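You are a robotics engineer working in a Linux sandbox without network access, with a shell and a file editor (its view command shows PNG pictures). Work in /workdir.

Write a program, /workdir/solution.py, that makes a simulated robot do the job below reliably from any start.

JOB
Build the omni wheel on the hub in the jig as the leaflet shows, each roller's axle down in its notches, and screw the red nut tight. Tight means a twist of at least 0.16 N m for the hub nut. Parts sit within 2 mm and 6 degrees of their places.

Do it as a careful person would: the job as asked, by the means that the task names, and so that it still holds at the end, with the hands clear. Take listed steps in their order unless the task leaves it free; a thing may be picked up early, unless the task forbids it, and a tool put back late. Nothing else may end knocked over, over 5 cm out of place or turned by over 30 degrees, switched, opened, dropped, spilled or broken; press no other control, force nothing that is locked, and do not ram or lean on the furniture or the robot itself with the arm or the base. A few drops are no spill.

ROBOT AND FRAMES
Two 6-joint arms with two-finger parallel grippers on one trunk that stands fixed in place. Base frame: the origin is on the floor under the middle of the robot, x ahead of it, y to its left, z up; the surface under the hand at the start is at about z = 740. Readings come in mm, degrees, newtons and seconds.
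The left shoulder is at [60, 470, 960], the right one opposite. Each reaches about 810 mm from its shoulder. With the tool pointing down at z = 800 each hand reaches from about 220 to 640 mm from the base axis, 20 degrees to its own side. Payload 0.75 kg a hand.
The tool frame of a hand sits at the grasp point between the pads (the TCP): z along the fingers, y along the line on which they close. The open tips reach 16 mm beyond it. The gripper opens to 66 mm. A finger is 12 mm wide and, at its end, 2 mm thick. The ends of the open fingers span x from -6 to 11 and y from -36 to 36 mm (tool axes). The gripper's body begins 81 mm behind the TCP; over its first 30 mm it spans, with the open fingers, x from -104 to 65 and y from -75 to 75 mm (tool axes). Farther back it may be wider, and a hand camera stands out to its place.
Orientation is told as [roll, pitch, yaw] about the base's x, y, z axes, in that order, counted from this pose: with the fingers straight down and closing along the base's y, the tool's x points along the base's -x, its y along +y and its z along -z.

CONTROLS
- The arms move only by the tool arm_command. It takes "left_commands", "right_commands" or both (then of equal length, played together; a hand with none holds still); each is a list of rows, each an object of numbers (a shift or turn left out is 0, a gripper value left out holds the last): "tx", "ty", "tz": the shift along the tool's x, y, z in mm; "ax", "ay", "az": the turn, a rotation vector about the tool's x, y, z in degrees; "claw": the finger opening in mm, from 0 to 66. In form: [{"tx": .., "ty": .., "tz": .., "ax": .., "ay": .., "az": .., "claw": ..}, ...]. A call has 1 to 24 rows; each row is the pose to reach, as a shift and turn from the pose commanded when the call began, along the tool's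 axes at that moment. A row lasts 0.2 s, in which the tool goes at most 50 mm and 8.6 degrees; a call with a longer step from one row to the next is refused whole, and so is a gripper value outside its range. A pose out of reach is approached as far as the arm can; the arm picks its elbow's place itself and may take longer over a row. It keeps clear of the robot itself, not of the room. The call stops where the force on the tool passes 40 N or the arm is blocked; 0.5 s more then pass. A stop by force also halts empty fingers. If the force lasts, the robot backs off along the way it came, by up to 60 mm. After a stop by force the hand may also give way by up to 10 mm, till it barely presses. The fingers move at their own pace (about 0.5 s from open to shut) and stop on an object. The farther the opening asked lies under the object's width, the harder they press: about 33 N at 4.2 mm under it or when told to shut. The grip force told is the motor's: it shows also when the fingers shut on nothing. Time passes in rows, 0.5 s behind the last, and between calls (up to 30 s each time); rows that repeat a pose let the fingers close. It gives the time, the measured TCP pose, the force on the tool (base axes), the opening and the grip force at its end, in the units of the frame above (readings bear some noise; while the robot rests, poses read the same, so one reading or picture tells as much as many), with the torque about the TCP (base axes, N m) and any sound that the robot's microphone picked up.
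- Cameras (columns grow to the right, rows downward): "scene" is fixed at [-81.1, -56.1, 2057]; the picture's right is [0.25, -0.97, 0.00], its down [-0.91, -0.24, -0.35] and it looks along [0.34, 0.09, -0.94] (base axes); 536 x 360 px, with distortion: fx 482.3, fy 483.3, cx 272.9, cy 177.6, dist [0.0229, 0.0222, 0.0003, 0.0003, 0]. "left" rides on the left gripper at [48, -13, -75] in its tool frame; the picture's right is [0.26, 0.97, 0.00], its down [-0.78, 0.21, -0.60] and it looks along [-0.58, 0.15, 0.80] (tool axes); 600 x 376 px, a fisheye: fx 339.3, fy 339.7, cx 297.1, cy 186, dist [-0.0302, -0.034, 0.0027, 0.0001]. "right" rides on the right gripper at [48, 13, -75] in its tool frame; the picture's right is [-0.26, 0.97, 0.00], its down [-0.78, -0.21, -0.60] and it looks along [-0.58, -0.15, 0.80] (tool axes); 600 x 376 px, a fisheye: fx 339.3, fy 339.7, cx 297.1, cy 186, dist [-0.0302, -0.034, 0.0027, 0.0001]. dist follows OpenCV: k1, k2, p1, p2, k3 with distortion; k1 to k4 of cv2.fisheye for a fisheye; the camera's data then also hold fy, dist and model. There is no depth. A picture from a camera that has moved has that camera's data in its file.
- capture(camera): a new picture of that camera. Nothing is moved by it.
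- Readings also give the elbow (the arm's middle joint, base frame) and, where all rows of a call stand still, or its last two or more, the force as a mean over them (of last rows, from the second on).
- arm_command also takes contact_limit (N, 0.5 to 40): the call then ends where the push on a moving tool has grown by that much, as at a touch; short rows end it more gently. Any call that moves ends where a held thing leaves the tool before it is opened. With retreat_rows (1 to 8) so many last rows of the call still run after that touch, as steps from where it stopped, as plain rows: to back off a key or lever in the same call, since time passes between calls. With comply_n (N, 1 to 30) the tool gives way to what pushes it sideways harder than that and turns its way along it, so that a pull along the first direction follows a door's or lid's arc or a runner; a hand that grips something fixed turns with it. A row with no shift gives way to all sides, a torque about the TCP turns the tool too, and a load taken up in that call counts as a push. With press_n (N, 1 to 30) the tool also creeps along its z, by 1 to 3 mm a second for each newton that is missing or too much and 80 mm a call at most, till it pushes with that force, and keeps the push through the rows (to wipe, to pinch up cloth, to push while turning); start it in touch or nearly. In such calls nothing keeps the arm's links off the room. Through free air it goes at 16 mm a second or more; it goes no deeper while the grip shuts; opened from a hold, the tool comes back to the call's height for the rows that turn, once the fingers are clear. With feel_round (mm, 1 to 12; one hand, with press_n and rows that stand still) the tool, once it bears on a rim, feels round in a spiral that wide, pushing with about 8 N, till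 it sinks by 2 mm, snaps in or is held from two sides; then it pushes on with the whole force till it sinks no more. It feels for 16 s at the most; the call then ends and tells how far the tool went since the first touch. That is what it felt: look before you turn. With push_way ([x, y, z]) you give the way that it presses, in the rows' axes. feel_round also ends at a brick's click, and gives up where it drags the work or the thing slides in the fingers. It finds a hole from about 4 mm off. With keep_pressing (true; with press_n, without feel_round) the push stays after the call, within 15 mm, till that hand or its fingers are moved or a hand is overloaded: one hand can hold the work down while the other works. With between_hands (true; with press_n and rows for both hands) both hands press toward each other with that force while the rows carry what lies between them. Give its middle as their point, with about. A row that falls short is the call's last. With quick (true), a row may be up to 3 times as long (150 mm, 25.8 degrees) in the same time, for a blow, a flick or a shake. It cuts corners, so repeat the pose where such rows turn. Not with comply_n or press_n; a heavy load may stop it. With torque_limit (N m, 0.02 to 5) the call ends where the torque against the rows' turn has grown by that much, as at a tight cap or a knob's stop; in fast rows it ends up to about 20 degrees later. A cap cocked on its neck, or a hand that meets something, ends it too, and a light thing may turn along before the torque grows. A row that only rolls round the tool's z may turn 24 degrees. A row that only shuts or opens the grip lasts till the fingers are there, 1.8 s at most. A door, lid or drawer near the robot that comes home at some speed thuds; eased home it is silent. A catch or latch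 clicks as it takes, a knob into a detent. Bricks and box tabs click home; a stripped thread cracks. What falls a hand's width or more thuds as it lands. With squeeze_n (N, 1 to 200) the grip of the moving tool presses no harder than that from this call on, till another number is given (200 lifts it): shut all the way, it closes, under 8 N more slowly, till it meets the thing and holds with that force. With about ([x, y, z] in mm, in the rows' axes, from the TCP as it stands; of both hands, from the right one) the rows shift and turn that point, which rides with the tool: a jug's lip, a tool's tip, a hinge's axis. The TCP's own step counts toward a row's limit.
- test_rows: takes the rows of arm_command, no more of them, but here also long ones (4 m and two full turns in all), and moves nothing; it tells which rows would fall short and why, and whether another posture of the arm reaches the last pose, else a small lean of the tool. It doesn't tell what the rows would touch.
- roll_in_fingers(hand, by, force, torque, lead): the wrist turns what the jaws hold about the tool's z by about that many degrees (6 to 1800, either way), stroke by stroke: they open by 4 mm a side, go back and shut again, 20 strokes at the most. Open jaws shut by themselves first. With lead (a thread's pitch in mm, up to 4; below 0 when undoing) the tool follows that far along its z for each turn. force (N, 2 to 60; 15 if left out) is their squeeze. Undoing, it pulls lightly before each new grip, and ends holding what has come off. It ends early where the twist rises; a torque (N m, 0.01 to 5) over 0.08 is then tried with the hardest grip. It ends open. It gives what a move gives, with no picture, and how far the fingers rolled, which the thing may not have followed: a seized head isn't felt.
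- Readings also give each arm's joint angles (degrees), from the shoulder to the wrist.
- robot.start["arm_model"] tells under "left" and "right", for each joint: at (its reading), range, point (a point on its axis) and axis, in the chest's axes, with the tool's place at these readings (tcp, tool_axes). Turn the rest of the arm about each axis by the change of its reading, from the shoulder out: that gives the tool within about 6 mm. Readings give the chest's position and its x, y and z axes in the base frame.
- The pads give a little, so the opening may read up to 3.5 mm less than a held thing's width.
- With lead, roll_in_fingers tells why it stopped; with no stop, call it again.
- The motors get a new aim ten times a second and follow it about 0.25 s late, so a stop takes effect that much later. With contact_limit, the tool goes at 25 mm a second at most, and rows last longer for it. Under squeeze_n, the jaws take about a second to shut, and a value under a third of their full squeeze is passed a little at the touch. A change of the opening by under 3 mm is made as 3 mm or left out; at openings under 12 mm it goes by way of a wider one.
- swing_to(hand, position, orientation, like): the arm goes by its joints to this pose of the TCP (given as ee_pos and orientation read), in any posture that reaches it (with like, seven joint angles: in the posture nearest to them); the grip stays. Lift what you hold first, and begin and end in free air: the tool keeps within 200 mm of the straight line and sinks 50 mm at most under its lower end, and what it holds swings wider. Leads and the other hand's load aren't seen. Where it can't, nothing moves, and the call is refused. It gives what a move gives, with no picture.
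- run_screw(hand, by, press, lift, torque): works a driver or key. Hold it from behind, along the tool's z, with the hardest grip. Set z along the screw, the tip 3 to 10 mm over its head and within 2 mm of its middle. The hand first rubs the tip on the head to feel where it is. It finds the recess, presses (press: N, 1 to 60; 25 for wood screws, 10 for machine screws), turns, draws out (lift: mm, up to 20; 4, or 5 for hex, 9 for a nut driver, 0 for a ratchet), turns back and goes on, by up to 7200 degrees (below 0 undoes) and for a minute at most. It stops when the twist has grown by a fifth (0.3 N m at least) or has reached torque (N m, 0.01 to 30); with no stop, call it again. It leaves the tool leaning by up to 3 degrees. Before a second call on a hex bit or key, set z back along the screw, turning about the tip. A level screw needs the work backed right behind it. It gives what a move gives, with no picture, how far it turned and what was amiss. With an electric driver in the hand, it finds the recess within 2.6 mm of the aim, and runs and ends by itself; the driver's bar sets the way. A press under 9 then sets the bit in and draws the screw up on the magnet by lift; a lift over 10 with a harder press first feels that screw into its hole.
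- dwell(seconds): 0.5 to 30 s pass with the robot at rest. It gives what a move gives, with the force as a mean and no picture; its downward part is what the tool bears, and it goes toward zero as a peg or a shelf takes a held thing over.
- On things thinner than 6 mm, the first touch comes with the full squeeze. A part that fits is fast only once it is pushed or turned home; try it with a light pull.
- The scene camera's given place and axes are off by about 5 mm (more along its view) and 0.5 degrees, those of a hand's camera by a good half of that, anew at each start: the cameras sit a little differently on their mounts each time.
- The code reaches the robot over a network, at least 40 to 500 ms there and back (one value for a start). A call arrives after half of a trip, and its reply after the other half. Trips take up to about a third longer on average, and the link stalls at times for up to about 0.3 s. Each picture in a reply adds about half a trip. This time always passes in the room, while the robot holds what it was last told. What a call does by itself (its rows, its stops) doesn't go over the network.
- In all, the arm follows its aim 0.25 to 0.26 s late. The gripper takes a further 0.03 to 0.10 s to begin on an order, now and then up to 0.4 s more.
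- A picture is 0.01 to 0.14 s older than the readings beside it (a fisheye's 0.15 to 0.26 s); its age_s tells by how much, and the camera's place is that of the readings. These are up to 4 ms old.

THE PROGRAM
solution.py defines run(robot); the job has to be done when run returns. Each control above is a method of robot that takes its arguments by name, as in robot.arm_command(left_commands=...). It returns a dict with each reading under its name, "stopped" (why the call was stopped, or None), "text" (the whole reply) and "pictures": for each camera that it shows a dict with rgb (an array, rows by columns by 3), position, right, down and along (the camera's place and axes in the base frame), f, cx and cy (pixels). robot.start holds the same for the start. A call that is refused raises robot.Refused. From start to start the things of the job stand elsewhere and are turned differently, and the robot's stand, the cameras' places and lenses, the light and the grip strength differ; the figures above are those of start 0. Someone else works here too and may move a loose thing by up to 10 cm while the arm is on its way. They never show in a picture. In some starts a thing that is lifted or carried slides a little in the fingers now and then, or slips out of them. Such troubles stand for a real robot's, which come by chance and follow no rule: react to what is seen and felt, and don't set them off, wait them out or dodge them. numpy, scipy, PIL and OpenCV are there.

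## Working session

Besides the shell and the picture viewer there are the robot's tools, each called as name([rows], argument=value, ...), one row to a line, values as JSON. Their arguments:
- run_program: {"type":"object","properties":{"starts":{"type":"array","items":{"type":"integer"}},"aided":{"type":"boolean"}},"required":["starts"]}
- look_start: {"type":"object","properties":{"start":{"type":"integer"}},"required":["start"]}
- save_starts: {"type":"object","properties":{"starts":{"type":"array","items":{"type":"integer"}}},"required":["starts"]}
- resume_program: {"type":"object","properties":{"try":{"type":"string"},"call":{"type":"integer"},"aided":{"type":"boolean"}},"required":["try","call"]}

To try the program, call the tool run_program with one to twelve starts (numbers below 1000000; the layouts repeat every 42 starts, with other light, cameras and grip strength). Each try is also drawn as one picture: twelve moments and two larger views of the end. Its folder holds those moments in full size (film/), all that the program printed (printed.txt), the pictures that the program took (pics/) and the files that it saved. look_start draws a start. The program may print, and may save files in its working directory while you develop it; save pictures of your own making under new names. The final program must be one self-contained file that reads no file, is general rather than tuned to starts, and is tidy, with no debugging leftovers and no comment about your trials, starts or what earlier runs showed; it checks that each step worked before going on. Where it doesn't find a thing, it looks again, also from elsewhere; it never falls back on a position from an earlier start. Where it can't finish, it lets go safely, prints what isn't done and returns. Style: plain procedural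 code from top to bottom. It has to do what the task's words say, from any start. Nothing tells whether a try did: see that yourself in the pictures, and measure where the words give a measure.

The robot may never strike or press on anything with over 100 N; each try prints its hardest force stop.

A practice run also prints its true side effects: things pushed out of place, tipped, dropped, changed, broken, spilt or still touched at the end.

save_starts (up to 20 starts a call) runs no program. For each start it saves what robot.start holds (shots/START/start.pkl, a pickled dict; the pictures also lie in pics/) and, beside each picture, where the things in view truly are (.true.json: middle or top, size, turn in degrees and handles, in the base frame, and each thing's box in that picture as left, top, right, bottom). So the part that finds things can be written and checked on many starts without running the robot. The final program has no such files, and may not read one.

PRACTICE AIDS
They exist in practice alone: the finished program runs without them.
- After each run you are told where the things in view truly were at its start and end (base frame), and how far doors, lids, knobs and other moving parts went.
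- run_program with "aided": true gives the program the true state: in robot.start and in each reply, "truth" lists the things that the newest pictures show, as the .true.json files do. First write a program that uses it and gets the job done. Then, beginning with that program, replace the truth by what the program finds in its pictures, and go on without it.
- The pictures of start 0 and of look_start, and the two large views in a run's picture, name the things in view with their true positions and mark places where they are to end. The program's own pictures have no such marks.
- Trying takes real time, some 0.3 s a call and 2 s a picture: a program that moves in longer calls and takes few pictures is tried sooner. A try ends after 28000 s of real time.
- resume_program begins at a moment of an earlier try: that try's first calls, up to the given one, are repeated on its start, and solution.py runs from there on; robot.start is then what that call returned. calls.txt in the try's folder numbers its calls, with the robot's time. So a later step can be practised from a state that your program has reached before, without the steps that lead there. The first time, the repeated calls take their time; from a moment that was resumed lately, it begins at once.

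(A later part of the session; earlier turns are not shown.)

```bash
cd /workdir && cat src/f_plan.py src/g_look.py
```

```text
# ------------------------------------------------------------------ choosing grasps

SPARES = np.array([18.0, 12.0, 6.0])  # how much wider than a part the fingers may open,
SPARE_COSTS = np.array([0.0, 0.7, 3.0])  # and what each choice costs
STROKE_STEP = 6  # degrees between the poses of a stroke that turns the nut


def posture_costs(hand, tools):
    """How awkward each true pose is for the arm; infinite where it cannot take it."""
    _, shoulder, elbow, roll, pitch, twist = joints_for(hand, as_read(hand, tools)).T
    lean = np.degrees(np.arccos(-tools[:, 2, 2].clip(-1, 1)))
    wrist_ahead = tools[:, 0, 3] - HAND_LENGTH * tools[:, 0, 2]
    costs = ((lean / 20) ** 2 + ((45 - elbow).clip(0) / 9) ** 2 + ((35 - pitch).clip(0) / 8) ** 2 + (twist / 170) ** 2
             + ((abs(twist) - 150).clip(0) / 8) ** 2 + ((270 - wrist_ahead).clip(0) / 25) ** 2 + (shoulder - 78).clip(0) ** 2)
    possible = (elbow > 16) & (shoulder < 80.5) & (pitch > 11) & (pitch < 120) & (abs(roll) < 110) & (abs(twist) < 172)
    return np.where(possible & (lean < 60), costs, np.inf)


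def solids_around(hand, thing, frame):
    """What the fingers have to keep clear of while they hold the thing at frame; for a plate, all of it but its boss."""
    own = solids_at(frame, thing.model.solids[:-1]) if thing.model in (NOTCHED, STAR) else []
    return obstacles(hand, thing, thing.give) + own


def grasp_options(hand, thing, frame, grasps):
    """For each grasp of the thing at frame: its cost, the best of the equivalent tool poses, and how wide to open."""
    solids = solids_around(hand, thing, frame)
    tools = frame @ thing.model.twins @ grasps["pose"][:, None]
    posture = posture_costs(hand, tools.reshape(-1, 4, 4)).reshape(tools.shape[:2])
    gaps = np.zeros(posture.shape + (len(SPARES),))
    for width in np.unique(grasps["width"]):
        which = (posture < posture.min(1, keepdims=True) + 12) & (grasps["width"] == width)[:, None]
        gaps[which] = clearance(tools[which], gripper_points(width), solids, 4)[:, None]
        which &= gaps[..., 0] > 0.3
        for index, spare in enumerate(SPARES):
            gaps[which, index] = clearance(tools[which], gripper_points(width + spare), solids, 4).clip(None, gaps[which, index])
    costs = posture[..., None] + np.where(gaps > 0.3, 0.4 * (4 - gaps) ** 2, np.inf) + SPARE_COSTS
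    twin, spare = np.divmod(costs.reshape(len(grasps), -1).argmin(1), len(SPARES))
    each = np.arange(len(grasps))
    return SimpleNamespace(grasps=grasps, costs=costs[each, twin, spare], tools=tools[each, twin],
                           openings=grasps["width"] + SPARES[spare])


def place_options(hand, thing, frame, grasps):
    """The options for letting go of the thing just over frame."""
    options = grasp_options(hand, thing, shift(UP * 3) @ frame, grasps)
    options.tools = shift(UP * -3) @ options.tools
    return options


def easiest_picks(hand, thing):
    """The options for taking the thing by the easiest of all its grasps, the rough ones too."""
    grasps = np.concatenate([thing.model.grasps, *thing.model.rough_grasps])
    costs = grasp_options(hand, thing, thing.pose, grasps).costs + 2 * (np.arange(len(grasps)) >= len(thing.model.grasps))
    return grasp_options(hand, thing, thing.pose, grasps[np.argsort(costs)[:np.clip((costs < costs.min() + 4).sum(), 1, 24)]])


def make_plan(cost, hand, picks, places, seat):
    index = (picks.costs + places.costs).argmin()
    return SimpleNamespace(cost=cost + picks.costs[index] + places.costs[index], hand=hand, seat=seat,
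                           grasp=picks.grasps["pose"][index], width=picks.grasps["width"][index],
                           opening=picks.openings[index], pick=picks.tools[index], place=places.tools[index])


def free_spots(thing):
    """Poses on the bare table, between the two arms, at which the thing could be put down."""
    model, room = thing.model, job.room
    for other in job.things:
        if other is not thing:
            room = np.minimum(room, norm(MAP - other.pose[:2, 3], axis=2) - other.model.radius)
    scores = (room > model.radius + 8) * (1 + np.minimum(room - model.radius, 30) / 30 - norm(MAP - (330, 0), axis=2) / 500)
    return [shift((*spot, TABLE + model.lift)) @ spin("z", yaw) for spot in peaks_of(scores, 0.05, 50, 5) for yaw in model.yaws[::4]]


def plan_relay(thing, seats):
    """The best way to put the thing down at a place from which a hand can take it on to one of the seats."""
    best, picks = SimpleNamespace(cost=np.inf), {hand: easiest_picks(hand, thing) for hand in HANDS}
    for frame in free_spots(thing):
        onward = {hand: grasp_options(hand, thing, frame, thing.model.grasps).costs for hand in HANDS}
        rest = min((onward[hand] + seat.options[hand].costs).min() - seat.urgency for seat in seats for hand in HANDS)
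        for hand in HANDS:
            if rest + picks[hand].costs.min() < best.cost:
                plan = make_plan(rest, hand, picks[hand], place_options(hand, thing, frame, picks[hand].grasps), None)
                plan.spot = frame
                best = min(best, plan, key=lambda option: option.cost)
    return best


def plan_move(thing, seats):
    """The best way to bring the thing to one of the seats; if no hand can well do it in one go, its first leg.

    A plan without a seat puts the thing down on the table.
    """
    picks = {hand: grasp_options(hand, thing, thing.pose, thing.model.grasps) for hand in HANDS}
    direct = min((make_plan(0.7 * job.arms[hand].parked - seat.urgency, hand, picks[hand], seat.options[hand], seat)
                  for seat in seats for hand in HANDS), key=lambda plan: plan.cost)
    if direct.cost < 9 + 10 * thing.moves:
        return direct
    relay = plan_relay(thing, seats)
    return relay if relay.cost + 4 + 10 * thing.moves < direct.cost else direct


def stroke_options(hand, seat, grasps):
    """For each grasp of the nut at the seat, the cost and the tool poses of its best clockwise stroke.

    A good stroke begins in an easy posture and runs on for long.
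    """
    tools = seat @ spin("z", -np.arange(0, 720, STROKE_STEP)) @ grasps["pose"][:, None]
    posture = posture_costs(hand, tools.reshape(-1, 4, 4))
    posture[clearance(tools.reshape(-1, 4, 4), gripper_points(50), job.fixtures, 15) < 12] = np.inf
    posture = posture.reshape(tools.shape[:2])
    ahead = np.zeros(posture.shape, int)
    for index in range(ahead.shape[1] - 2, -1, -1):
        ahead[:, index] = (ahead[:, index + 1] + 1) * (posture[:, index + 1] < 7.5)
    costs = np.where(ahead > 4, 0.6 * posture + 400 / (STROKE_STEP * ahead + 1), np.inf)
    strokes = [poses[first:first + count[first] + 1] for poses, count, first in zip(tools, ahead, costs.argmin(1))]
    return SimpleNamespace(costs=costs.min(1), tools=strokes)


def make_seat(thing, frame, care=1):
    """A place on the wheel with each hand's options for it, their costs times care; the harder it is, the more urgent."""
    if thing.model is NUT:
        options = {hand: stroke_options(hand, frame, NUT.grasps) for hand in HANDS}
    else:
        options = {hand: place_options(hand, thing, frame, thing.model.grasps) for hand in HANDS}
    for option in options.values():
        option.costs *= care
    least = min(option.costs.min() for option in options.values())
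    return SimpleNamespace(pose=frame, options=options, urgency=1.2 * least if np.isfinite(least) else 0.0)


def viewpoint(hand, place, distance):
    """An easy tool pose from which the hand's camera sees the place, this far beyond the finger tips."""
    leans = spin("z", np.arange(0, 360, 15))[:, None] @ spin("y", np.arange(0, 55, 5)) @ spin("z", -np.arange(0, 360, 15))[:, None]
    tools = (shift(place) @ leans.reshape(-1, 1, 4, 4) @ spin("z", np.arange(0, 360, 30)) @ TIPS_DOWN
             @ shift((0.2 * distance - 5, 0, -distance))).reshape(-1, 4, 4)
    costs = posture_costs(hand, tools) + (tools[:, 2, 0] + 0.2) * 2
    best = np.argsort(costs)[:150]
    costs = costs[best] + (25 - clearance(tools[best], gripper_points(50), obstacles(hand), 25))
    return costs.min(), tools[best[costs.argmin()]]


# ------------------------------------------------------------------ looking with the hands' cameras

def make_thing(model, frame, doubts=0):
    """A thing on the table; doubts counts the reasons to try the other parts of its kind first."""
    return SimpleNamespace(model=model, pose=frame, measured=False, fitted=False, doubts=doubts, moves=0, give=0.0)


def loose(model=None):
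    return [thing for thing in job.things if not thing.fitted and model in (None, thing.model)]


def forget(thing):
    job.things = [other for other in job.things if other is not thing]


def in_the_way(thing):
    """The solids of the things that may hide part of this one."""
    near = [other for other in job.things if other is not thing and other.measured
            and norm(other.pose[:3, 3] - thing.pose[:3, 3]) < 130]
    return [body for other in near for body in solids_at(other.pose, other.model.solids)]


def look(hand):
    arm = job.arms[hand]
    picture = job.robot.capture(camera=hand)["pictures"][hand]
    arm.reading = camera_pose(picture) @ inv(arm.told_mount)
    tool = tool_now(hand)
    if arm.held:
        arm.held.pose = tool @ arm.in_hand
    return make_view(picture, tool @ arm.mount, solids_at(tool, finger_solids(arm.opening + 3 * bool(arm.held))))


def recalibrate(hand, view, change):
    """Moves the arm's true pose, with its view and its load, by a change in the base frame."""
    arm = job.arms[hand]
    tool = change @ tool_now(hand)
    arm.turn, arm.offset = change[:3, :3] @ arm.turn, tool[:3, 3] - arm.reading[:3, 3]
    view.camera, view.blockers = change @ view.camera, solids_at(change, view.blockers)
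    if arm.held:
        arm.held.pose = tool @ arm.in_hand


def find_fingers(hand, view):
    """Learns how the camera really sits on the hand from where it sees the fingers."""
    arm, tool = job.arms[hand], tool_now(hand)
    view.blockers = []
    seen = search(view, finger_edges(arm.opening), [tool], grid(*[spread(7, 1)] * 3), [], (5, 5, 5, 0.2, 0.2, 0.2))
    if seen.share > 0.5:
        arm.mount = inv(seen.pose) @ view.camera
    view.camera, view.blockers = tool @ arm.mount, solids_at(tool, finger_solids(arm.opening))


def find_near(view, thing, reach, yaws=(0,)):
    """Looks for the thing within reach of where it is believed to be, but not at another's place; gives its pose or None."""
    model, blockers = thing.model, in_the_way(thing)
    shifts = grid(spread(reach, 2), spread(reach, 2), spread(min(reach, 16), 8))
    for other in job.things:
        if other.model is model and other is not thing:
            shifts = shifts[norm((thing.pose[:3, 3] + shifts - other.pose[:3, 3])[:, :2], axis=1) > 17]
    if not len(shifts):
        return None
    seen = search(view, model, [turned(thing.pose, UP * yaw) for yaw in yaws], shifts, blockers, model.doubt,
                  tries=4 if reach > 6 else 1, blur=2.0 if reach > 6 else 1.2)
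    least_share = model.least_share
    if model is ROLLER and seen.count and thing.pose[2, 3] < TABLE + FLANGE_TOP:
        seen = confirm_roller(view, seen, thing.pose[2, 3], blockers)
        least_share -= 0.17 * (axle_contrast(view, seen.pose, blockers) > 0.8)
    return seen.pose if seen.share > (0.73 if far_from_hub(seen.pose[:3, 3]) else least_share) and seen.count > 18 else None


def sight_wheel(hand, view, reach):
    """Corrects the arm's true pose by the newest plate of the wheel, or by the bare hub."""
    seen = find_near(view, job.top, reach) if view else None
    if seen is not None:
        recalibrate(hand, view, job.top.pose @ inv(seen))
        job.arms[hand].at_wheel = job.arms[hand].turn, job.arms[hand].offset
    return seen is not None


def measure(hand, view, thing, reach):
    """Measures a loose thing, and takes the arm's height from the surface that it lies on."""
    arm = job.arms[hand]
    seen = find_near(view, thing, reach, (0,) if thing.measured else thing.model.yaws)
    thing.measured = seen is not None and abs(arm.offset[2] + (thing.pose - seen)[2, 3] - arm.at_wheel[1][2]) < 16
    if thing.measured:
        rise = UP * (thing.pose - seen)[2, 3]
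        recalibrate(hand, view, shift(rise))
        thing.pose = shift(rise) @ seen
    return thing.measured


def measure_in_hand(hand, view):
    """Measures how the hand holds its load, if that has clearly changed; tells whether the load was seen."""
    arm = job.arms[hand]
    thing, blockers = arm.held, in_the_way(arm.held)
    kept = fit(view, thing.model, thing.pose, blockers, (0.001,) * 6, (2,))
    for reach, tilts, blur in ((2, [0], 1.2), (8, spread(16, 8), 2.0)):
        seen = search(view, thing.model, thing.pose @ inv(arm.in_hand) @ shift(TIPS) @ spin("y", tilts) @ shift(-TIPS) @ arm.in_hand,
                      grid(*[spread(reach, 2)] * 3), blockers, thing.model.doubt_in_hand, tries=1 + reach // 3, blur=blur)
        if seen.share > 0.48 and seen.count > 1.1 * kept.count + 3:
            thing.pose, arm.in_hand = seen.pose, inv(tool_now(hand)) @ seen.pose
            return True
        if kept.share > 0.35 and seen.count < 1.5 * kept.count:
            return True
    return False


def go_and_look(place, distance, hands=HANDS):
    """Views the place with the hand that has the easier way there; gives the hand and its view."""
    for extra in (0, 40, 80, 130):
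        options = [(*viewpoint(hand, place, distance + extra), hand) for hand in hands]
        cost, tool, hand = min(options, key=lambda option: option[0] + job.arms[option[2]].parked)
        if cost < 12:
            use(hand)
            travel(hand, tool, 50)
            return hand, look(hand)
    return None, None


def scene_view():
    for hand in HANDS:
        park(hand)
    picture = job.robot.capture(camera="scene")["pictures"]["scene"]
    return make_view(picture, camera_pose(picture))


def far_from_hub(place):
    return norm((place - job.hub.pose[:3, 3])[:2]) > 340


def behind_wheel(place, eye):
    wheel = solids_at(job.hub.pose, [prism(circle(64, 16), FLANGE_TOP, STUD_TOP)])
    return job.top is not job.hub and hidden(place[None], eye, wheel, 0)[0]


def note_spots(spots, eye):
    """Adds the spotted parts that are neither known already nor part of the wheel."""
    for model, place in spots:
        known = any(norm(thing.pose[:2, 3] - place[:2]) < 22 for thing in loose(model))
        rejections = sum(norm(other - place) < 24 for other in job.rejected)
        if not known and rejections < 3 and not behind_wheel(place, eye):
            job.things.append(make_thing(model, shift(place), rejections + 1.5 * far_from_hub(place)))


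def survey():
    """Maps the table anew with the scene camera; parts that are still in place keep their measured poses."""
    view = scene_view()
    job.area = map_table(view)
    spots, eye = spot_parts(view, job.area), view.camera[:3, 3]
    for thing in loose():
        spotted = any(model is thing.model and norm(thing.pose[:2, 3] - place[:2]) < 20 for model, place in spots)
        if not (thing.measured and (spotted or behind_wheel(thing.pose[:3, 3], eye))):
            forget(thing)
    note_spots(spots, eye)


def sweep_table(model):
    """Looks over the table with the hands' cameras until one spots a part of this kind."""
    for step in ((60, 0), (100, 200), (100, -200), (-120, 200), (-120, -200), (-120, 0)):
        hand, view = go_and_look(np.r_[job.hub.pose[:2, 3] + step, TABLE], 170)
        if hand:
            note_spots([spot for spot in spot_parts(view, job.area) if spot[0] is model], view.camera[:3, 3])
        if loose(model):
            return


def find_hub():
    """Finds the hub with the scene camera, and learns each arm's true pose from seeing it up close."""
    for _ in range(2):
        view = scene_view()
        job.area = map_table(view)
        for frame in spot_hubs(view, job.area):
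            job.hub = job.top = make_thing(HUB, frame)
            job.hub.measured = job.hub.fitted = True
            job.things = [job.hub]
            nearer = sorted(HANDS, key=lambda hand: norm(frame[:3, 3] - SHOULDERS[hand]))
            if all(calibrate(hand) for hand in nearer):
                return
    raise Trouble("the hub was not found")


def calibrate(hand):
    hub = job.hub
    hand, view = go_and_look(hub.pose[:3, 3] + 45 * UP, 90, [hand])
    if not hand:
        return False
    find_fingers(hand, view)
    seen = find_near(view, hub, 44, np.add.outer((0, 90), spread(8, 4)).ravel())
    if seen is None:
        return False
    if abs(turn_between(hub.pose, seen)[2]) > 45:
        hub.pose = hub.pose @ spin("z", 90)
    recalibrate(hand, view, hub.pose @ inv(seen))
    hand, view = go_and_look(hub.pose[:3, 3] + 45 * UP, 60, [hand])
    return bool(hand) and sight_wheel(hand, view, 16)


def examine(thing, distance):
    """Measures a part that the scene camera spotted, and its neighbours; a part that is not there is forgotten."""
    for arm in job.arms.values():
        arm.turn, arm.offset = arm.at_wheel
    hand, view = go_and_look(thing.pose[:3, 3], distance + 70 * far_from_hub(thing.pose[:3, 3]))
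    if not (hand and measure(hand, view, thing, 30)):
        job.rejected.append(thing.pose[:3, 3])
        forget(thing)
        return False
    for other in loose():
        if not other.measured and norm(other.pose[:2, 3] - thing.pose[:2, 3]) < 95:
            seen = find_near(view, other, 22, other.model.yaws)
            if seen is not None and abs(seen[2, 3] - other.pose[2, 3]) < 5:
                other.pose, other.measured = shift(UP * (other.pose[2, 3] - seen[2, 3])) @ seen, True
    return True


def seek_on_wheel(hand, view, thing):
    """Notes where on the wheel a part has fallen, to take it first; one that is not there is forgotten."""
    thing.fitted, thing.doubts = False, -1
    thing.pose = find_near(view, thing, 44, thing.model.yaws) if sight_wheel(hand, view, 16) else None
    thing.measured = thing.pose is not None
    if not thing.measured:
        forget(thing)
    return thing.measured


def search_wheel(model):
    """Looks over the wheel for a loose part of this kind; gives the part or None."""
    for place in placed(job.top.pose, level(circle(35, 3), 10 + model.lift)) if job.top is not job.hub else ():
        hand, view = go_and_look(place, 70)
        job.things.append(make_thing(model, shift(place)))
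        if seek_on_wheel(hand, view, job.things[-1]):
            return job.things[-1]
    return None


def locate(model):
    """A loose part of this kind that a hand's camera has measured."""
    for attempt in range(14):
        if attempt or not any(thing.measured or thing.doubts < 1 for thing in loose(model)):
            survey()
        if not loose(model):
            sweep_table(model)
        thing = min(loose(model), key=lambda thing: thing.doubts, default=None)
        if thing and (thing.measured or examine(thing, model.viewing + 25 * (attempt % 2))):
            return thing
        fallen = (not thing or norm((thing.pose - job.hub.pose)[:2, 3]) < 80) and search_wheel(model)
        if fallen:
            return fallen
        if not thing:
            break
    raise Trouble("no loose %s was found" % model.name)
```

```bash
cd /workdir && cat src/h_handle.py src/i_nut.py src/j_job.py
```

```text
# ------------------------------------------------------------------ taking and putting

def holding(hand):
    """Tells whether the hand still has its load; a lost one has to be found again, under the hand at first."""
    arm, thing = job.arms[hand], job.arms[hand].held
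    if thing and arm.opening < 17:
        place = lead_point(hand)
        thing.pose, thing.measured = shift((*place[:2], floor_under(place) + thing.model.lift)), False
        arm.held = None
    return arm.held is not None


def backed(tool, distance):
    return tool @ shift((0, 0, -distance))


def take(thing, plan):
    """Takes the thing as planned and lifts it a little; tells whether the hand has it."""
    hand, grasp = plan.hand, plan.grasp
    arm = job.arms[hand]
    use(hand)
    thing.pose = plan.pick @ inv(grasp)
    for attempt in range(3):
        before = thing.pose
        if not travel(hand, backed(before @ grasp, 30 if attempt else 36), plan.opening):
            thing.measured, thing.doubts = False, thing.doubts + 1
            return False
        if not measure(hand, look(hand), thing, 20) or norm(turn_between(thing.pose @ grasp, plan.pick)) > 12:
            return False
        if norm((thing.pose - before)[:3, 3]) < 4 and norm(turn_between(thing.pose, before)) < 3:
            break
    tool = thing.pose @ grasp
    glide(hand, placed(tool, TIPS), tool[:3, 2], 8, stride=6)
    if abs(glide(hand, placed(tool, TIPS), tool[:3, 2], 0.3, stride=3, steer=0.3)) < 3:
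        set_claw(hand, 0, squeeze_n=12)
    if abs(arm.opening - plan.width + 1) > 4.5:
        set_claw(hand, plan.opening)
        move_straight(hand, -30 * tool[:3, 2])
        thing.measured = False
        return False
    arm.held, arm.in_hand, arm.source = thing, inv(tool_now(hand)) @ thing.pose, thing.pose
    arm.in_hand[1, 3] = 0
    move_straight(hand, 25 * UP)
    if holding(hand):
        measure_in_hand(hand, look(hand))
    return holding(hand)


def let_go(hand):
    """Opens the fingers as widely as there is room for, and lifts them off the thing."""
    arm, tool = job.arms[hand], tool_now(hand)
    thing, openings = arm.held, arm.opening + 1 + SPARES
    thing.pose = tool @ arm.in_hand
    rooms = [clearance(tool[None], gripper_points(opening), solids_around(hand, thing, thing.pose), 2)[0] for opening in openings]
    set_claw(hand, openings[np.argmax(rooms + 0.15 * SPARES)])
    arm.held = None
    move_straight(hand, 32 * UP)


def present_grasp(hand):
    arm = job.arms[hand]
    return make_grasps([inv(arm.in_hand)], arm.opening + 1)


def tool_for(hand, frame):
    """The cost and the tool's pose for putting the hand's load at frame."""
    options = place_options(hand, job.arms[hand].held, frame, present_grasp(hand))
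    return options.costs[0], options.tools[0]


def put_down(hand, choice=None):
    """Lays the hand's load on the table: at the chosen pose, else at a free spot, else where it was taken."""
    arm, thing = job.arms[hand], job.arms[hand].held
    frame, (cost, tool) = choice, tool_for(hand, choice) if choice is not None else (np.inf, None)
    if not np.isfinite(cost):
        frame, (cost, tool) = min(((spot, tool_for(hand, spot)) for spot in free_spots(thing)),
                                  key=lambda option: option[1][0], default=(None, (np.inf, None)))
    if not np.isfinite(cost):
        frame, tool = arm.source, arm.source @ inv(arm.in_hand)
    travel(hand, shift(UP * 18) @ tool)
    if holding(hand):
        glide(hand, frame[:3, 3], -UP, -14, stride=4, push=4)
    if holding(hand):
        let_go(hand)
        thing.pose = shift(np.r_[thing.pose[:2, 3], frame[2, 3]])
        thing.measured, thing.moves, thing.give = False, thing.moves + 1, 0.0


def watch_load(hand, reach=4):
    """Takes a look at the wheel and at the load; tells whether both were seen."""
    if not holding(hand):
        return False
    view = look(hand)
    return all([sight_wheel(hand, view, reach), measure_in_hand(hand, view)])


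def hover(hand, frame, height):
    """Brings the load to this height over frame, and straightens it there; tells whether it is there."""
    arm = job.arms[hand]
    axis = arm.held.model.axis
    arm.turn, arm.offset = arm.at_wheel
    for attempt in range(5):
        tool = frame @ inv(arm.in_hand)
        if not np.isfinite(posture_costs(hand, tool[None])[0]):
            return False
        travel(hand, shift(UP * (height + 12 * (attempt == 0))) @ tool)
        seen = watch_load(hand, 20 if attempt == 0 else 8)
        if not arm.held:
            return False
        askew = np.degrees(norm(np.cross(arm.held.pose[:3, axis], frame[:3, axis])))
        if seen and attempt and norm((arm.held.pose - frame)[:2, 3]) < 3 + 1.5 * attempt and askew < 1.5 + 0.5 * attempt:
            return True
    return False


def line_up(hand, seat, height, play):
    """Lowers the load to this height over its seat, and steers it to within the play along the seat's x and y."""
    glide(hand, seat[:3, 3], -UP, height + 1, stride=4, steer=0.7)
    for _ in range(7):
        watch_load(hand)
        error = placed(inv(seat), lead_point(hand))
        if not job.arms[hand].held or (abs(error[:2]) < play).all() and error[2] < height + 2.5:
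            break
        nudge(hand, seat[:3, :3] @ (-0.7 * error[0], -0.7 * error[1], 0.6 * (height - error[2])))
    return holding(hand)


def seat_roller(roller, plan):
    """Lowers the roller into its pocket; tells whether its axle is then down in the notches."""
    hand, seat = plan.hand, plan.seat.pose
    for _ in range(4):
        cost, tool = tool_for(hand, seat)
        if not (np.isfinite(cost) and hover(hand, tool @ job.arms[hand].in_hand, 28) and line_up(hand, seat, 15.5, (1.6, 0.7))):
            return False
        for height in (9.5, 2):
            glide(hand, seat[:3, 3], -UP, height, stride=3, steer=0.4, push=3)
            watch_load(hand)
            radial, _, short = placed(inv(seat), lead_point(hand))
            if not holding(hand) or short > height + 3.2:
                break
        if not holding(hand):
            return False
        if short < 5.5 and abs(radial) < 2.5:
            let_go(hand)
            return check_roller(hand, look(hand), roller, seat)
        move_straight(hand, (30 - short) * UP)
        if not holding(hand):
            return False
    return False


def roller_in_seat(view, roller, seat):
    """Tells whether the view shows the barrel in this seat, and steel, not the blue floor, in its notches."""
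    roller.pose = seat
    blockers, steel = in_the_way(roller), []
    for side in (1, -1):
        points = placed(seat, grid([0], side * np.linspace(13, 15.7, 4), [1]))
        points = in_sight(view, points, blockers + solids_at(seat, ROLLER.solids[1:]))
        if len(points) > 1:
            colours = sampled(view.smooth, project(view, points + spread(0.8, 0.8)[:, None, None] * seat[:3, 0])).mean(1)
            steel.append((colours[:, 0] > 0.7 * colours[:, 2]).any())
    seen = fit(view, FLANKS, seat, blockers, (1, 0.01, 0.2, 0.01, 0.01, 0.2), (4, 3, 2, 2))
    least_count, least_share = (8, 0.4) if steel else (20, 0.8)
    return all(steel) and seen.count >= least_count and seen.share > least_share and norm((seen.pose - seat)[:3, 3]) < 1.3


def check_roller(hand, view, roller, seat):
    """Looks, if need be from several places, whether the roller is in its seat; if not, notes where it is."""
    for distance in (45, 70, None):
        roller.fitted = sight_wheel(hand, view, 12) and roller_in_seat(view, roller, seat)
        if roller.fitted:
            return True
        if distance:
            hand, view = go_and_look(seat[:3, 3], distance)
    roller.pose = shift(UP * 6) @ seat
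    seek_on_wheel(hand, view, roller)
    return False


def rehearse(plan):
    """Sights the wheel with the empty hand in the posture in which the plate will hide it."""
    use(plan.hand)
    arm = job.arms[plan.hand]
    arm.turn, arm.offset = arm.at_wheel
    over_shank = shift(UP * (job.hub.pose[2, 3] + SHANK_TOP - plan.seat.pose[2, 3])) @ plan.place
    for distance, reach in ((45, 20), (12, 8)):
        travel(plan.hand, backed(over_shank, distance), 56)
        if not sight_wheel(plan.hand, look(plan.hand), reach):
            return False
    return True


def seat_plate(plate, plan):
    """Lowers the plate over the stud onto the square shank; tells whether it then lies flat on its seat."""
    hand, seat = plan.hand, plan.seat.pose
    arm = job.arms[hand]
    frame = plan.place @ inv(plan.grasp)
    shank_top = job.hub.pose[2, 3] + SHANK_TOP - seat[2, 3]
    arm.turn, arm.offset = arm.at_wheel
    for attempt in range(4):
        travel(hand, shift(UP * (shank_top + 24)) @ frame @ inv(arm.in_hand))
        if not holding(hand) or not measure_in_hand(hand, look(hand)):
            return False
        if norm(turn_between(plate.pose, frame)) < 1 + 0.3 * attempt and norm((plate.pose - frame)[:2, 3]) < 3:
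            break
    glide(hand, seat[:3, 3], -UP, shank_top + 0.5)
    short = glide(hand, seat[:3, 3], -UP, 0.5, steer=0, push=12)
    if not holding(hand):
        return False
    if short > shank_top - 6:
        move_straight(hand, (shank_top + 24 - short) * UP)
        return False
    let_go(hand)
    plate.pose, plate.fitted, job.top = frame, True, plate
    for tolerance in (1.4, 2.0, 2.5, 2.5):
        if plate_is_down(hand, plate, tolerance):
            return True
        press_plate(hand, plan)
    raise Trouble("the %s sticks on the hub" % plate.model.name)


def plate_is_down(hand, plate, tolerance):
    """Measures how far the hub stands out of the plate."""
    for distance in (60, 85):
        _, view = go_and_look(job.hub.pose[:3, 3] + 45 * UP, distance, [hand])
        if sight_wheel(hand, view, 16):
            seen = search(view, HUB_TOP, [job.hub.pose], grid([0], [0], spread(10, 1)), solids_at(plate.pose, plate.model.solids),
                          (0.02, 0.02, 5, 0.01, 0.01, 0.5), tries=1, blur=1.2)
            if seen.share > 0.45 and abs((seen.pose - job.hub.pose)[2, 3]) < tolerance:
                return True
    return False


def press_plate(hand, plan):
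    """Presses the plate down with the open finger tips, beside its boss."""
    travel(hand, shift(UP * 30) @ plan.place, 48)
    glide(hand, placed(plan.place, TIPS), -UP, -12, push=12)
    move_straight(hand, 32 * UP)


def bring(model, frames, seat_it):
    """Brings a part of this kind to one of the frames and seats it; gives the part."""
    is_plate = model in (NOTCHED, STAR)
    for attempt in range(12):
        thing = locate(model)
        plan = plan_move(thing, [make_seat(thing, frame, 1 + is_plate * (1 + attempt)) for frame in frames])
        if not np.isfinite(plan.cost):
            thing.doubts, thing.give = thing.doubts + 0.4, min(thing.give + 3, 9)
            survey()
        elif (not (plan.seat and is_plate) or rehearse(plan)) and take(thing, plan):
            if plan.seat and seat_it(thing, plan):
                return thing
            if holding(plan.hand):
                put_down(plan.hand, None if plan.seat else plan.spot)
    raise Trouble("the %s would not go into place" % model.name)


# ------------------------------------------------------------------ the nut

PITCH = 1.5
TWIST = 0.24  # N m at which the nut counts as tight, with a good margin


def turn_nut(hand, stroke):
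    """Turns the held nut along the stroke and lets go; tells whether the twist stopped it."""
    set_claw(hand, 0, squeeze_n=200)
    drops = 1 + PITCH * STROKE_STEP * np.arange(len(stroke)) / 360
    follow(hand, (shift(-drops[:, None] * UP) @ stroke)[1:], torque_limit=TWIST)
    stopped = "torque" in job.arms[hand].stopped
    set_claw(hand, 50)
    job.arms[hand].held = None
    move_straight(hand, 20 * UP)
    return stopped


def sight_nut(hand, nut, seat):
    """Measures how high the nut stands on the stud; tells whether it is there."""
    view = look(hand)
    if not sight_wheel(hand, view, 12):
        return False
    seen = search(view, NUT, [nut.pose], grid([0], [0], spread(6, 1)), [], (0.3, 0.3, 5, 1, 1, 0.01), tries=1, blur=1.2)
    if seen.share > 0.5 and norm((seen.pose - seat)[:2, 3]) < 1.5:
        nut.pose = shift(UP * (seen.pose - seat)[2, 3]) @ seat
        return True
    return False


def start_nut(nut, plan):
    """Sets the nut on the stud and gives it a first turn; tells whether it got that far."""
    hand, seat = plan.hand, plan.seat.pose
    arm = job.arms[hand]
    stud_top = job.hub.pose[2, 3] + STUD_TOP - seat[2, 3]
    arm.turn, arm.offset = arm.at_wheel
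    for _ in range(4):
        options = stroke_options(hand, shift(UP * (stud_top - 3.5)) @ seat, present_grasp(hand))
        if not (holding(hand) and np.isfinite(options.costs[0])):
            return False
        stroke = options.tools[0]
        if hover(hand, stroke[0] @ arm.in_hand, 16) and line_up(hand, seat, stud_top + 2, (0.8, 0.8)):
            glide(hand, seat[:3, 3], -UP, stud_top - 8, stride=1.5, steer=0.4, push=2)
            watch_load(hand)
            short = (lead_point(hand) - seat[:3, 3])[2]
            if holding(hand) and norm((arm.held.pose - seat)[:2, 3]) < 1.5 and short < stud_top - 1.5:
                nut.pose = shift(UP * short) @ seat
                turn_nut(hand, stroke)
                return True
            move_straight(hand, 18 * UP)
    return False


def screw_nut(nut, seat):
    """Screws the nut down on its seat until the twist stops two strokes in a row; tells whether it stayed on the stud.

    Near the seat the strokes are short, so that fingers that slip on the tight nut stay on it.
    """
    stops, strokes_at_seat = [], 0
    for _ in range(60):
        options = {hand: stroke_options(hand, nut.pose, NUT.grasps) for hand in HANDS}
        hand = min(HANDS, key=lambda hand: options[hand].costs.min() + job.arms[hand].parked)
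        arm, stroke = job.arms[hand], inv(nut.pose) @ options[hand].tools[options[hand].costs.argmin()]
        use(hand)
        arm.turn, arm.offset = arm.at_wheel
        for height in (18, 35, None):
            if not height:
                return False
            travel(hand, shift(UP * height) @ nut.pose @ stroke[0], 50)
            if sight_nut(hand, nut, seat):
                break
        gap = max((nut.pose - seat)[2, 3], 0)
        if gap < 1 and (stops[-2:] == [True] * 2 or strokes_at_seat > 9 and any(stops[-5:])):
            return True
        if stops[-5:] == [True] * 5 or strokes_at_seat > 14:
            break
        stroke = nut.pose @ stroke[:int((90 + 240 * gap / PITCH * (True not in stops[-3:])) / STROKE_STEP)]
        if abs(glide(hand, placed(stroke[0], TIPS), -UP, 0.5, stride=4)) < 3:
            stops.append(turn_nut(hand, stroke))
            strokes_at_seat += gap < 1
        else:
            move_straight(hand, 20 * UP)
    raise Trouble("the nut would not screw down tight")


# ------------------------------------------------------------------ the job

def prepare(robot):
    job.robot, job.things, job.fixtures, job.rejected = robot, [], [], []
    job.arms = {hand: SimpleNamespace(turn=np.eye(3), offset=np.zeros(3), sway=0, parked=True, held=None) for hand in HANDS}
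    note_readings(robot.start)
    for hand, arm in job.arms.items():
        arm.told_mount = arm.mount = inv(arm.reading) @ camera_pose(robot.start["pictures"][hand])
    for hand in HANDS:
        swing(hand, park_pose(hand))
    find_hub()
    survey()


def pockets(plate):
    return plate.pose @ spin("z", np.arange(0, 360, 45)) @ shift(SEAT)


def pick_cost(roller):
    return min(easiest_picks(hand, roller).costs.min() for hand in HANDS)


def behind_hub(roller):
    place = roller.pose[:3, 3]
    return norm(place - job.hub.pose[:3, 3]) < 170 and min(norm((place - SHOULDERS[hand])[:2]) for hand in HANDS) > 645


def fetch_from_behind_hub():
    """Moves the rollers that the wheel is going to put out of reach to better places, the easiest first."""
    wheel = make_thing(NOTCHED, job.hub.pose @ shift(UP * FLANGE_TOP))
    wheel.measured = wheel.fitted = True
    for _ in range(12):
        far = [roller for roller in loose(ROLLER) if behind_hub(roller) and (roller.measured or examine(roller, ROLLER.viewing))]
        far = sorted(((pick_cost(roller), roller) for roller in far), key=lambda entry: entry[0])
        job.things.append(wheel)
        hindered = [roller for cost, roller in far if pick_cost(roller) > min(cost + 3, 12)]
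        seats = [make_seat(roller, frame) for roller in hindered[:1] for frame in pockets(wheel)]
        forget(wheel)
        if not hindered:
            return
        plan = plan_relay(hindered[0], seats)
        if not np.isfinite(plan.cost):
            for roller in hindered:
                roller.give = min(roller.give + 3, 9)
        elif take(hindered[0], plan):
            put_down(plan.hand, plan.spot)


def mount_notched_plate():
    fetch_from_behind_hub()
    bring(NOTCHED, [job.hub.pose @ shift(UP * FLANGE_TOP)], seat_plate)


def fitted_rollers():
    return [thing for thing in job.things if thing.fitted and thing.model is ROLLER]


def mount_roller():
    empty = [seat for seat in pockets(job.top) if all(norm(seat - roller.pose) > 10 for roller in fitted_rollers())]
    bring(ROLLER, empty, seat_roller)


def inspect_rollers():
    """Looks the wheel over; tells whether all eight rollers are down in their notches."""
    hand, view = go_and_look(job.top.pose[:3, 3], 85)
    seen = sight_wheel(hand, view, 16)
    for roller in [roller for roller in fitted_rollers() if not (seen and roller_in_seat(view, roller, roller.pose))]:
        check_roller(*go_and_look(roller.pose[:3, 3], 50), roller, roller.pose)
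    return len(fitted_rollers()) == 8


def mount_rollers():
    for _ in range(14):
        if len(fitted_rollers()) == 8 and inspect_rollers():
            return
        mount_roller()
    raise Trouble("the rollers would not stay in their notches")


def mount_star_plate():
    bring(STAR, [job.top.pose @ shift(UP * NOTCHED_HEIGHT)], seat_plate)


def mount_nut():
    seat = job.top.pose @ shift(UP * STAR_HEIGHT)
    for _ in range(3):
        nut = bring(NUT, [seat], start_nut)
        if screw_nut(nut, seat):
            return
        nut.pose = shift(UP * -8) @ seat
        seek_on_wheel(*go_and_look(seat[:3, 3], 70), nut)
    raise Trouble("the nut would not stay on the stud")


def clear_hands():
    """Lays down what the hands still hold and parks them."""
    for hand in HANDS:
        if holding(hand):
            put_down(hand)
        park(hand)


def run(robot):
    steps = [("the notched plate", mount_notched_plate), ("the rollers", mount_rollers),
             ("the star plate", mount_star_plate), ("the nut", mount_nut)]
    try:
        prepare(robot)
        while steps:
            steps[0][1]()
            steps.pop(0)
        print("The wheel is built and its nut is tight.")
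    except (Trouble, robot.Refused) as trouble:
        print("Stopped: %s. Not done: %s." % (trouble, ", ".join(name for name, _ in steps)))
    try:
        clear_hands()
    except robot.Refused as refusal:
        print("The hands could not be cleared: %s." % refusal)
```

```bash
cd /workdir && cat src/z_dev.py dv.py e33.py e31.py; cat extra.py; cat mk.py
```

```text
# ---- development wrapper
import pickle,sys,time,traceback,types,os,base64
np.set_printoptions(suppress=True,linewidth=200,precision=1)
MODELS={m.name:m for m in (HUB,NOTCHED,STAR,NUT,ROLLER)}
D=SimpleNamespace(n=0,t=0,fits=[],depth=0,pic=None,moves=[],out=open('log.txt','w'),truth={})
def P(*a):
    print('%4d %5.0f '%(D.n,D.t)+' '*D.depth+' '.join(str(x) for x in a),file=D.out,flush=True)
class Rob:
    def __init__(s,r): s.r=r;s.start=r.start;s.Refused=r.Refused
    def __getattr__(s,k):
        def f(**kw):
            D.n+=1
            r=getattr(s.r,k)(**kw);D.t=r.get('time_s',D.t)
            if k=='capture':
                D.pic=(D.n,kw['camera']);D.truth[D.n]=r.get('truth')
            else:
                h=kw.get('hand') or ('left' if 'left_commands' in kw else 'right')
                D.moves.append((D.n,k,kw,{a:b for a,b in r.items() if a not in('pictures','truth')}))
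                odd=[l for l in r['text'].split('\n') if not l.startswith(('left','right','time_s','chest','stop')) and l.strip()]
                if r['stopped'] or any(w in r['text'] for w in('out of reach','thud','click','crack','sound')): P('!!',k,r['stopped'],str(odd)[:400])
            return r
        return f
def short(x):
    if isinstance(x,np.ndarray) and x.shape==(4,4): return '<%s y%.1f t%.1f>'%(x[:3,3],np.degrees(np.arctan2(x[1,0],x[0,0])),np.degrees(np.arccos(min(1,abs(x[2,2])))))
    if isinstance(x,SimpleNamespace):
        if hasattr(x,'model'): return x.model.name+(str(x.pose[:3,3].round()) if x.pose is not None else '')
        if hasattr(x,'cost'): return ('plan(%s %.1f w%d %s)'%(x.hand,x.cost,x.width,x.seat and short(x.seat.pose)) if hasattr(x,'hand') else 'noplan')
        return getattr(x,'name','.')
    if isinstance(x,(list,tuple)): return '['+' '.join(short(y) for y in x[:2])+']' if len(x)<3 else '[%d]'%len(x)
    if isinstance(x,float): return '%.1f'%x
    return getattr(x,'__name__',None) or (str(x) if np.size(x)<4 else '..')
def wrap(name,pre=True):
    f=globals()[name]
    def g(*a,**k):
        if pre: P(name,*map(short,a))
        D.depth+=1
        try: r=f(*a,**k)
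        finally: D.depth-=1
        if not pre: P(name,*map(short,a),'->',short(r))
        elif r is not None: P('->',short(r))
        return r
    globals()[name]=g
_search=search
def search(view,model,guesses,shifts,blockers,doubt,**k):
    r=_search(view,model,guesses,shifts,blockers,doubt,**k)
    if D.pic[1]!='scene':
        g=min(guesses,key=lambda g:norm(turn_between(g,r.pose)));e=inv(g)@r.pose
        P('fit',model.name,'#%d'%D.pic[0],r.count,'%.2f'%r.share,'d',r.pose[:3,3]-g[:3,3],'own',e[:3,3],'rot',turn_between(np.eye(4),e))
        D.fits.append(dict(pic=D.pic,lens={a:b for a,b in view.lens.items() if a!='rgb'},camera=view.camera,vb=view.blockers,blockers=[(p.astype(np.float32),c[:0]) for p,c in blockers],model=model.name,guess=g,pose=r.pose,share=r.share,count=r.count,doubt=doubt))
    return r
_nudge=nudge
def nudge(hand,step):
    a=tool_now(hand);r=_nudge(hand,step);b=tool_now(hand)
    P('nudge',step,'got',(b-a)[:3,3],'F',job.arms[hand].force[2],'off',(inv(D.seat)@b@job.arms[hand].in_hand)[:3,3] if getattr(D,'seat',None) is not None and job.arms[hand].held else '');return r
_travel=travel
def travel(hand,goal,*a,**k):
    r=_travel(hand,goal,*a,**k);b=tool_now(hand)
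    P('travel',hand,short(goal),'err',(b-goal)[:3,3],turn_between(goal,b),'j',joints_for(hand,job.arms[hand].reading).round(),r);return r
for n in WRAP_PRE: wrap(n)
for n in WRAP_POST: wrap(n,False)
class Pk(pickle.Pickler):
    def persistent_id(s,o):
        if o is job.robot: return 'robot'
        for k,m in MODELS.items():
            if o is m: return k
class Un(pickle.Unpickler):
    def persistent_load(s,k): return MODELS.get(k)
def checkpoint(k):
    with open('ck%d.pkl'%k,'wb') as f: Pk(f).dump((D.n,vars(job)))
    P('=== checkpoint',k);print('ck',k,'call',D.n,'t',round(D.t))
def restore(robot,data):
    import io,zlib
    D.n,v=Un(io.BytesIO(zlib.decompress(base64.b64decode(data)))).load();vars(job).update(v);job.robot=robot
def dev_run(robot,body):
    try: body(Rob(robot))
    except Exception: P(traceback.format_exc());print(traceback.format_exc()[-700:])
    finally: pickle.dump((D.fits,D.moves,D.truth),open('log.pkl','wb'))
# development helpers
import pickle,glob,cv2,numpy as np,sys,time
from mont import mont,save
np.set_printoptions(suppress=True,linewidth=200,precision=2)
exec(''.join(open(f).read() for f in sorted(glob.glob('/workdir/src/[a-y]_*.py'))))
def draw(view,model,frame,blockers=(),f=2,im=None,col=(255,0,0),g=.6):
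    if im is None: im=cv2.resize(((view.rgb/255.)**g*255).astype(np.uint8),None,fx=f,fy=f,interpolation=cv2.INTER_CUBIC)
    for u in visible_edges(view,model,frame,list(blockers))[1]: cv2.circle(im,tuple(np.round(((u+.5)*f-.5)*8).astype(int)),7,col,-1,cv2.LINE_AA,3)
    return im
def crop(im,view,P,f,r):
    u=(project(view,np.array(P,float))*f).astype(int);im=np.pad(im,((999,999),(999,999),(0,0)));return im[u[1]-r+999:u[1]+r+999,u[0]-r+999:u[0]+r+999]
def drawsolids(im,view,solids,f,col=(0,255,0)):
    for _,c in solids:
        P=np.vstack([np.linspace(a,b,6) for a in c[:12] for b in c[:12]]);cv2.polylines(im,[cv2.convexHull((project(view,P)*f).astype(np.int32))],True,col,1)
MODELS={m.name:m for m in (HUB,NOTCHED,STAR,NUT,ROLLER)}
CAPS={}
def load(run):
    run=glob.glob('/workdir/runs/'+run)[0]
    L=pickle.load(open(run+'/log.pkl','rb'));CAPS[run]=L[2];return (run,*L)
def getview(run,F,fits):
    n,c=F['pic']
    pics=sorted((p for p in glob.glob(run+'/pics/*.png') if '/000_' not in p),key=lambda p:int(p.split('/')[-1].split('_')[0]))
    caps=sorted(CAPS[run]);p=pics[len(pics)-len(caps)+caps.index(n)]
    lens=dict(F['lens'],rgb=cv2.imread(p)[...,::-1].copy());return make_view(lens,F['camera'],F['vb'])
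def show(specs,f=4,r=200,n=3,g=.6,model=None):
    ims=[]
    for run,k in specs:
        run,fits,_,_=load(run);Fs=[F for F in fits if F['pic'][0]==k and F['model'] in MODELS]
        v=getview(run,Fs[0],fits);im=None
        for F in Fs:
            v.camera=F['camera'];v.blockers=F['vb'];im=draw(v,MODELS[F['model']],F['pose'],F['blockers'],f,im,g=g,col=(255,0,0) if F['model']=='roller' else (0,255,0))
        im=crop(im,v,F['pose'][:3,3],f,r).copy() if r else im
        cv2.putText(im,run[-10:]+' #%d'%k,(5,15),0,.5,(255,255,0),1);ims.append(im)
    save('v/a.png',mont(ims,n))
def replay(run):
    """yields (n,hand,aim,reading,kw,reply)"""
    run,f,moves,t=load(run);aims={};out=[]
    for n,k,kw,r in moves:
        h=kw.get('hand') or ('left' if 'left_commands' in kw else 'right')
        rd=pose(Rotation.from_euler('xyz',r[h+'_orientation'],degrees=True).as_matrix()@FINGERS_DOWN,r[h+'_ee_pos'])
        if k=='swing_to': aims[h]=pose(Rotation.from_euler('xyz',kw['orientation'],degrees=True).as_matrix()@FINGERS_DOWN,kw['position'])
        elif k=='arm_command' and h in aims:
            w=kw[h+'_commands'][-1];aims[h]=aims[h]@pose(Rotation.from_rotvec([w['ax'],w['ay'],w['az']],degrees=True).as_matrix(),[w['tx'],w['ty'],w['tz']])
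        if h in aims: out.append((n,h,aims[h],rd,kw,r))
    return out
def table(run,a,b):
    last=None
    for n,h,aim,rd,kw,r in replay(run):
        if a<=n<=b:
            ja,jr=joints_for(h,aim),joints_for(h,rd)
            if last: print(n,len(kw.get(h+'_commands',[])),'dAim',(aim-last[0])[:3,3].round(1),'dRd',(rd-last[1])[:3,3].round(1),'dja',(ja-last[2])[[0,1,2,4]],'djr',(jr-last[3])[[0,1,2,4]],'off',(jr-ja)[[0,1,2,4]],'Fz',r[h+'_force'][2])
            else: print(h,jr)
            last=aim,rd,ja,jr
from dv import *
class Un(pickle.Unpickler):
    def persistent_load(s,k): return MODELS.get(k)
def ck(p):
    n,v=Un(open(p,'rb')).load();vars(job).update(v)
if __name__=='__main__':
  for p in sorted(glob.glob('runs/02[2-8]*/ck2.pkl')):
    try: ck(p)
    except Exception as e: print(p,e);continue
    print(p[5:-8],*[f"{h} {Rotation.from_matrix(a.at_wheel[0]).as_rotvec(degrees=True).round(1)} {a.at_wheel[1].round()}" for h,a in job.arms.items()])
from dv import *
import json
run=glob.glob('runs/'+sys.argv[1])[0]
ps=sorted(glob.glob(run+'/pics/*scene.png'),key=lambda p:int(p.split('/')[-1].split('_')[0]));print([p.split('/')[-1] for p in ps])
p=ps[int(sys.argv[2])];J=json.load(open(p[:-4]+'.json'));J['rgb']=cv2.imread(p)[...,::-1].copy();J.setdefault('model','pinhole')
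v=make_view(J,camera_pose(J));job.area=map_table(v);job.hub=SimpleNamespace(pose=spot_hubs(v,job.area)[0]);print(job.hub.pose[:3,3])
im=(from_above(v,12)*130).clip(0,255).astype(np.uint8).copy();im[~job.area]//=2
for m,pl in spot_parts(v,job.area):
    print(m.name,pl);cv2.circle(im,(int((pl[1]-MAP_Y[0])/2),int((pl[0]-MAP_X[0])/2)),9,(255,0,0),1)
save('v/a.png',cv2.resize(im[::-1,::-1].copy(),None,fx=2,fy=2,interpolation=cv2.INTER_CUBIC))
_sr=seat_roller
def seat_roller(roller,plan):
    D.seat=plan.seat.pose
    try: return _sr(roller,plan)
    finally: D.seat=None
_lg=let_go
def let_go(hand,*a):
    arm=job.arms[hand]
    if getattr(D,'seat',None) is not None:
        v=look(hand);sight_wheel(hand,v,4);e=inv(D.seat)@arm.held.pose
        P('RELEASE',e[:3,3],'axle',np.degrees(e[[0,2],1]),'inhand',arm.in_hand[:3,3])
    return _lg(hand,*a)
# python3 mk.py first last [checkpoint file]  -> development solution.py
import glob,sys,base64,zlib,os
src=''.join(open(f).read() for f in sorted(glob.glob('src/[a-y]_*.py')))
first,last=int(sys.argv[1]),int(sys.argv[2])
ck=base64.b64encode(zlib.compress(open(sys.argv[3],'rb').read())).decode() if len(sys.argv)>3 else ''
pre=[n for n in 'calibrate locate take put_down hover seat_roller rehearse seat_plate survey sweep_table let_go screw_nut start_nut examine inspect_rollers plate_is_down press_plate fetch_from_behind_hub line_up seek_on_wheel search_wheel'.split() if 'def %s('%n in src]
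post=[n for n in 'plan_move glide set_claw check_roller move_straight turn_nut sight_nut'.split() if 'def %s('%n in src]
src+='WRAP_PRE=%r\nWRAP_POST=%r\n'%(pre,post)+open('src/z_dev.py').read()
src+=open('extra.py').read() if os.path.exists('extra.py') else ''
src+='''
def body(robot):
    steps=[lambda:prepare(robot),mount_notched_plate]+[mount_roller]*8+[lambda:(mount_rollers(),mount_star_plate()),lambda:mount_nut(),clear_hands]
    if %r: restore(robot,%r)
    for k in range(%d,%d):
        steps[k]();checkpoint(k+1)
    if 'after' in globals(): after()
def run(robot): dev_run(robot,body)
'''%(bool(ck),ck,first,last)
open('solution.py','w').write(src)
```

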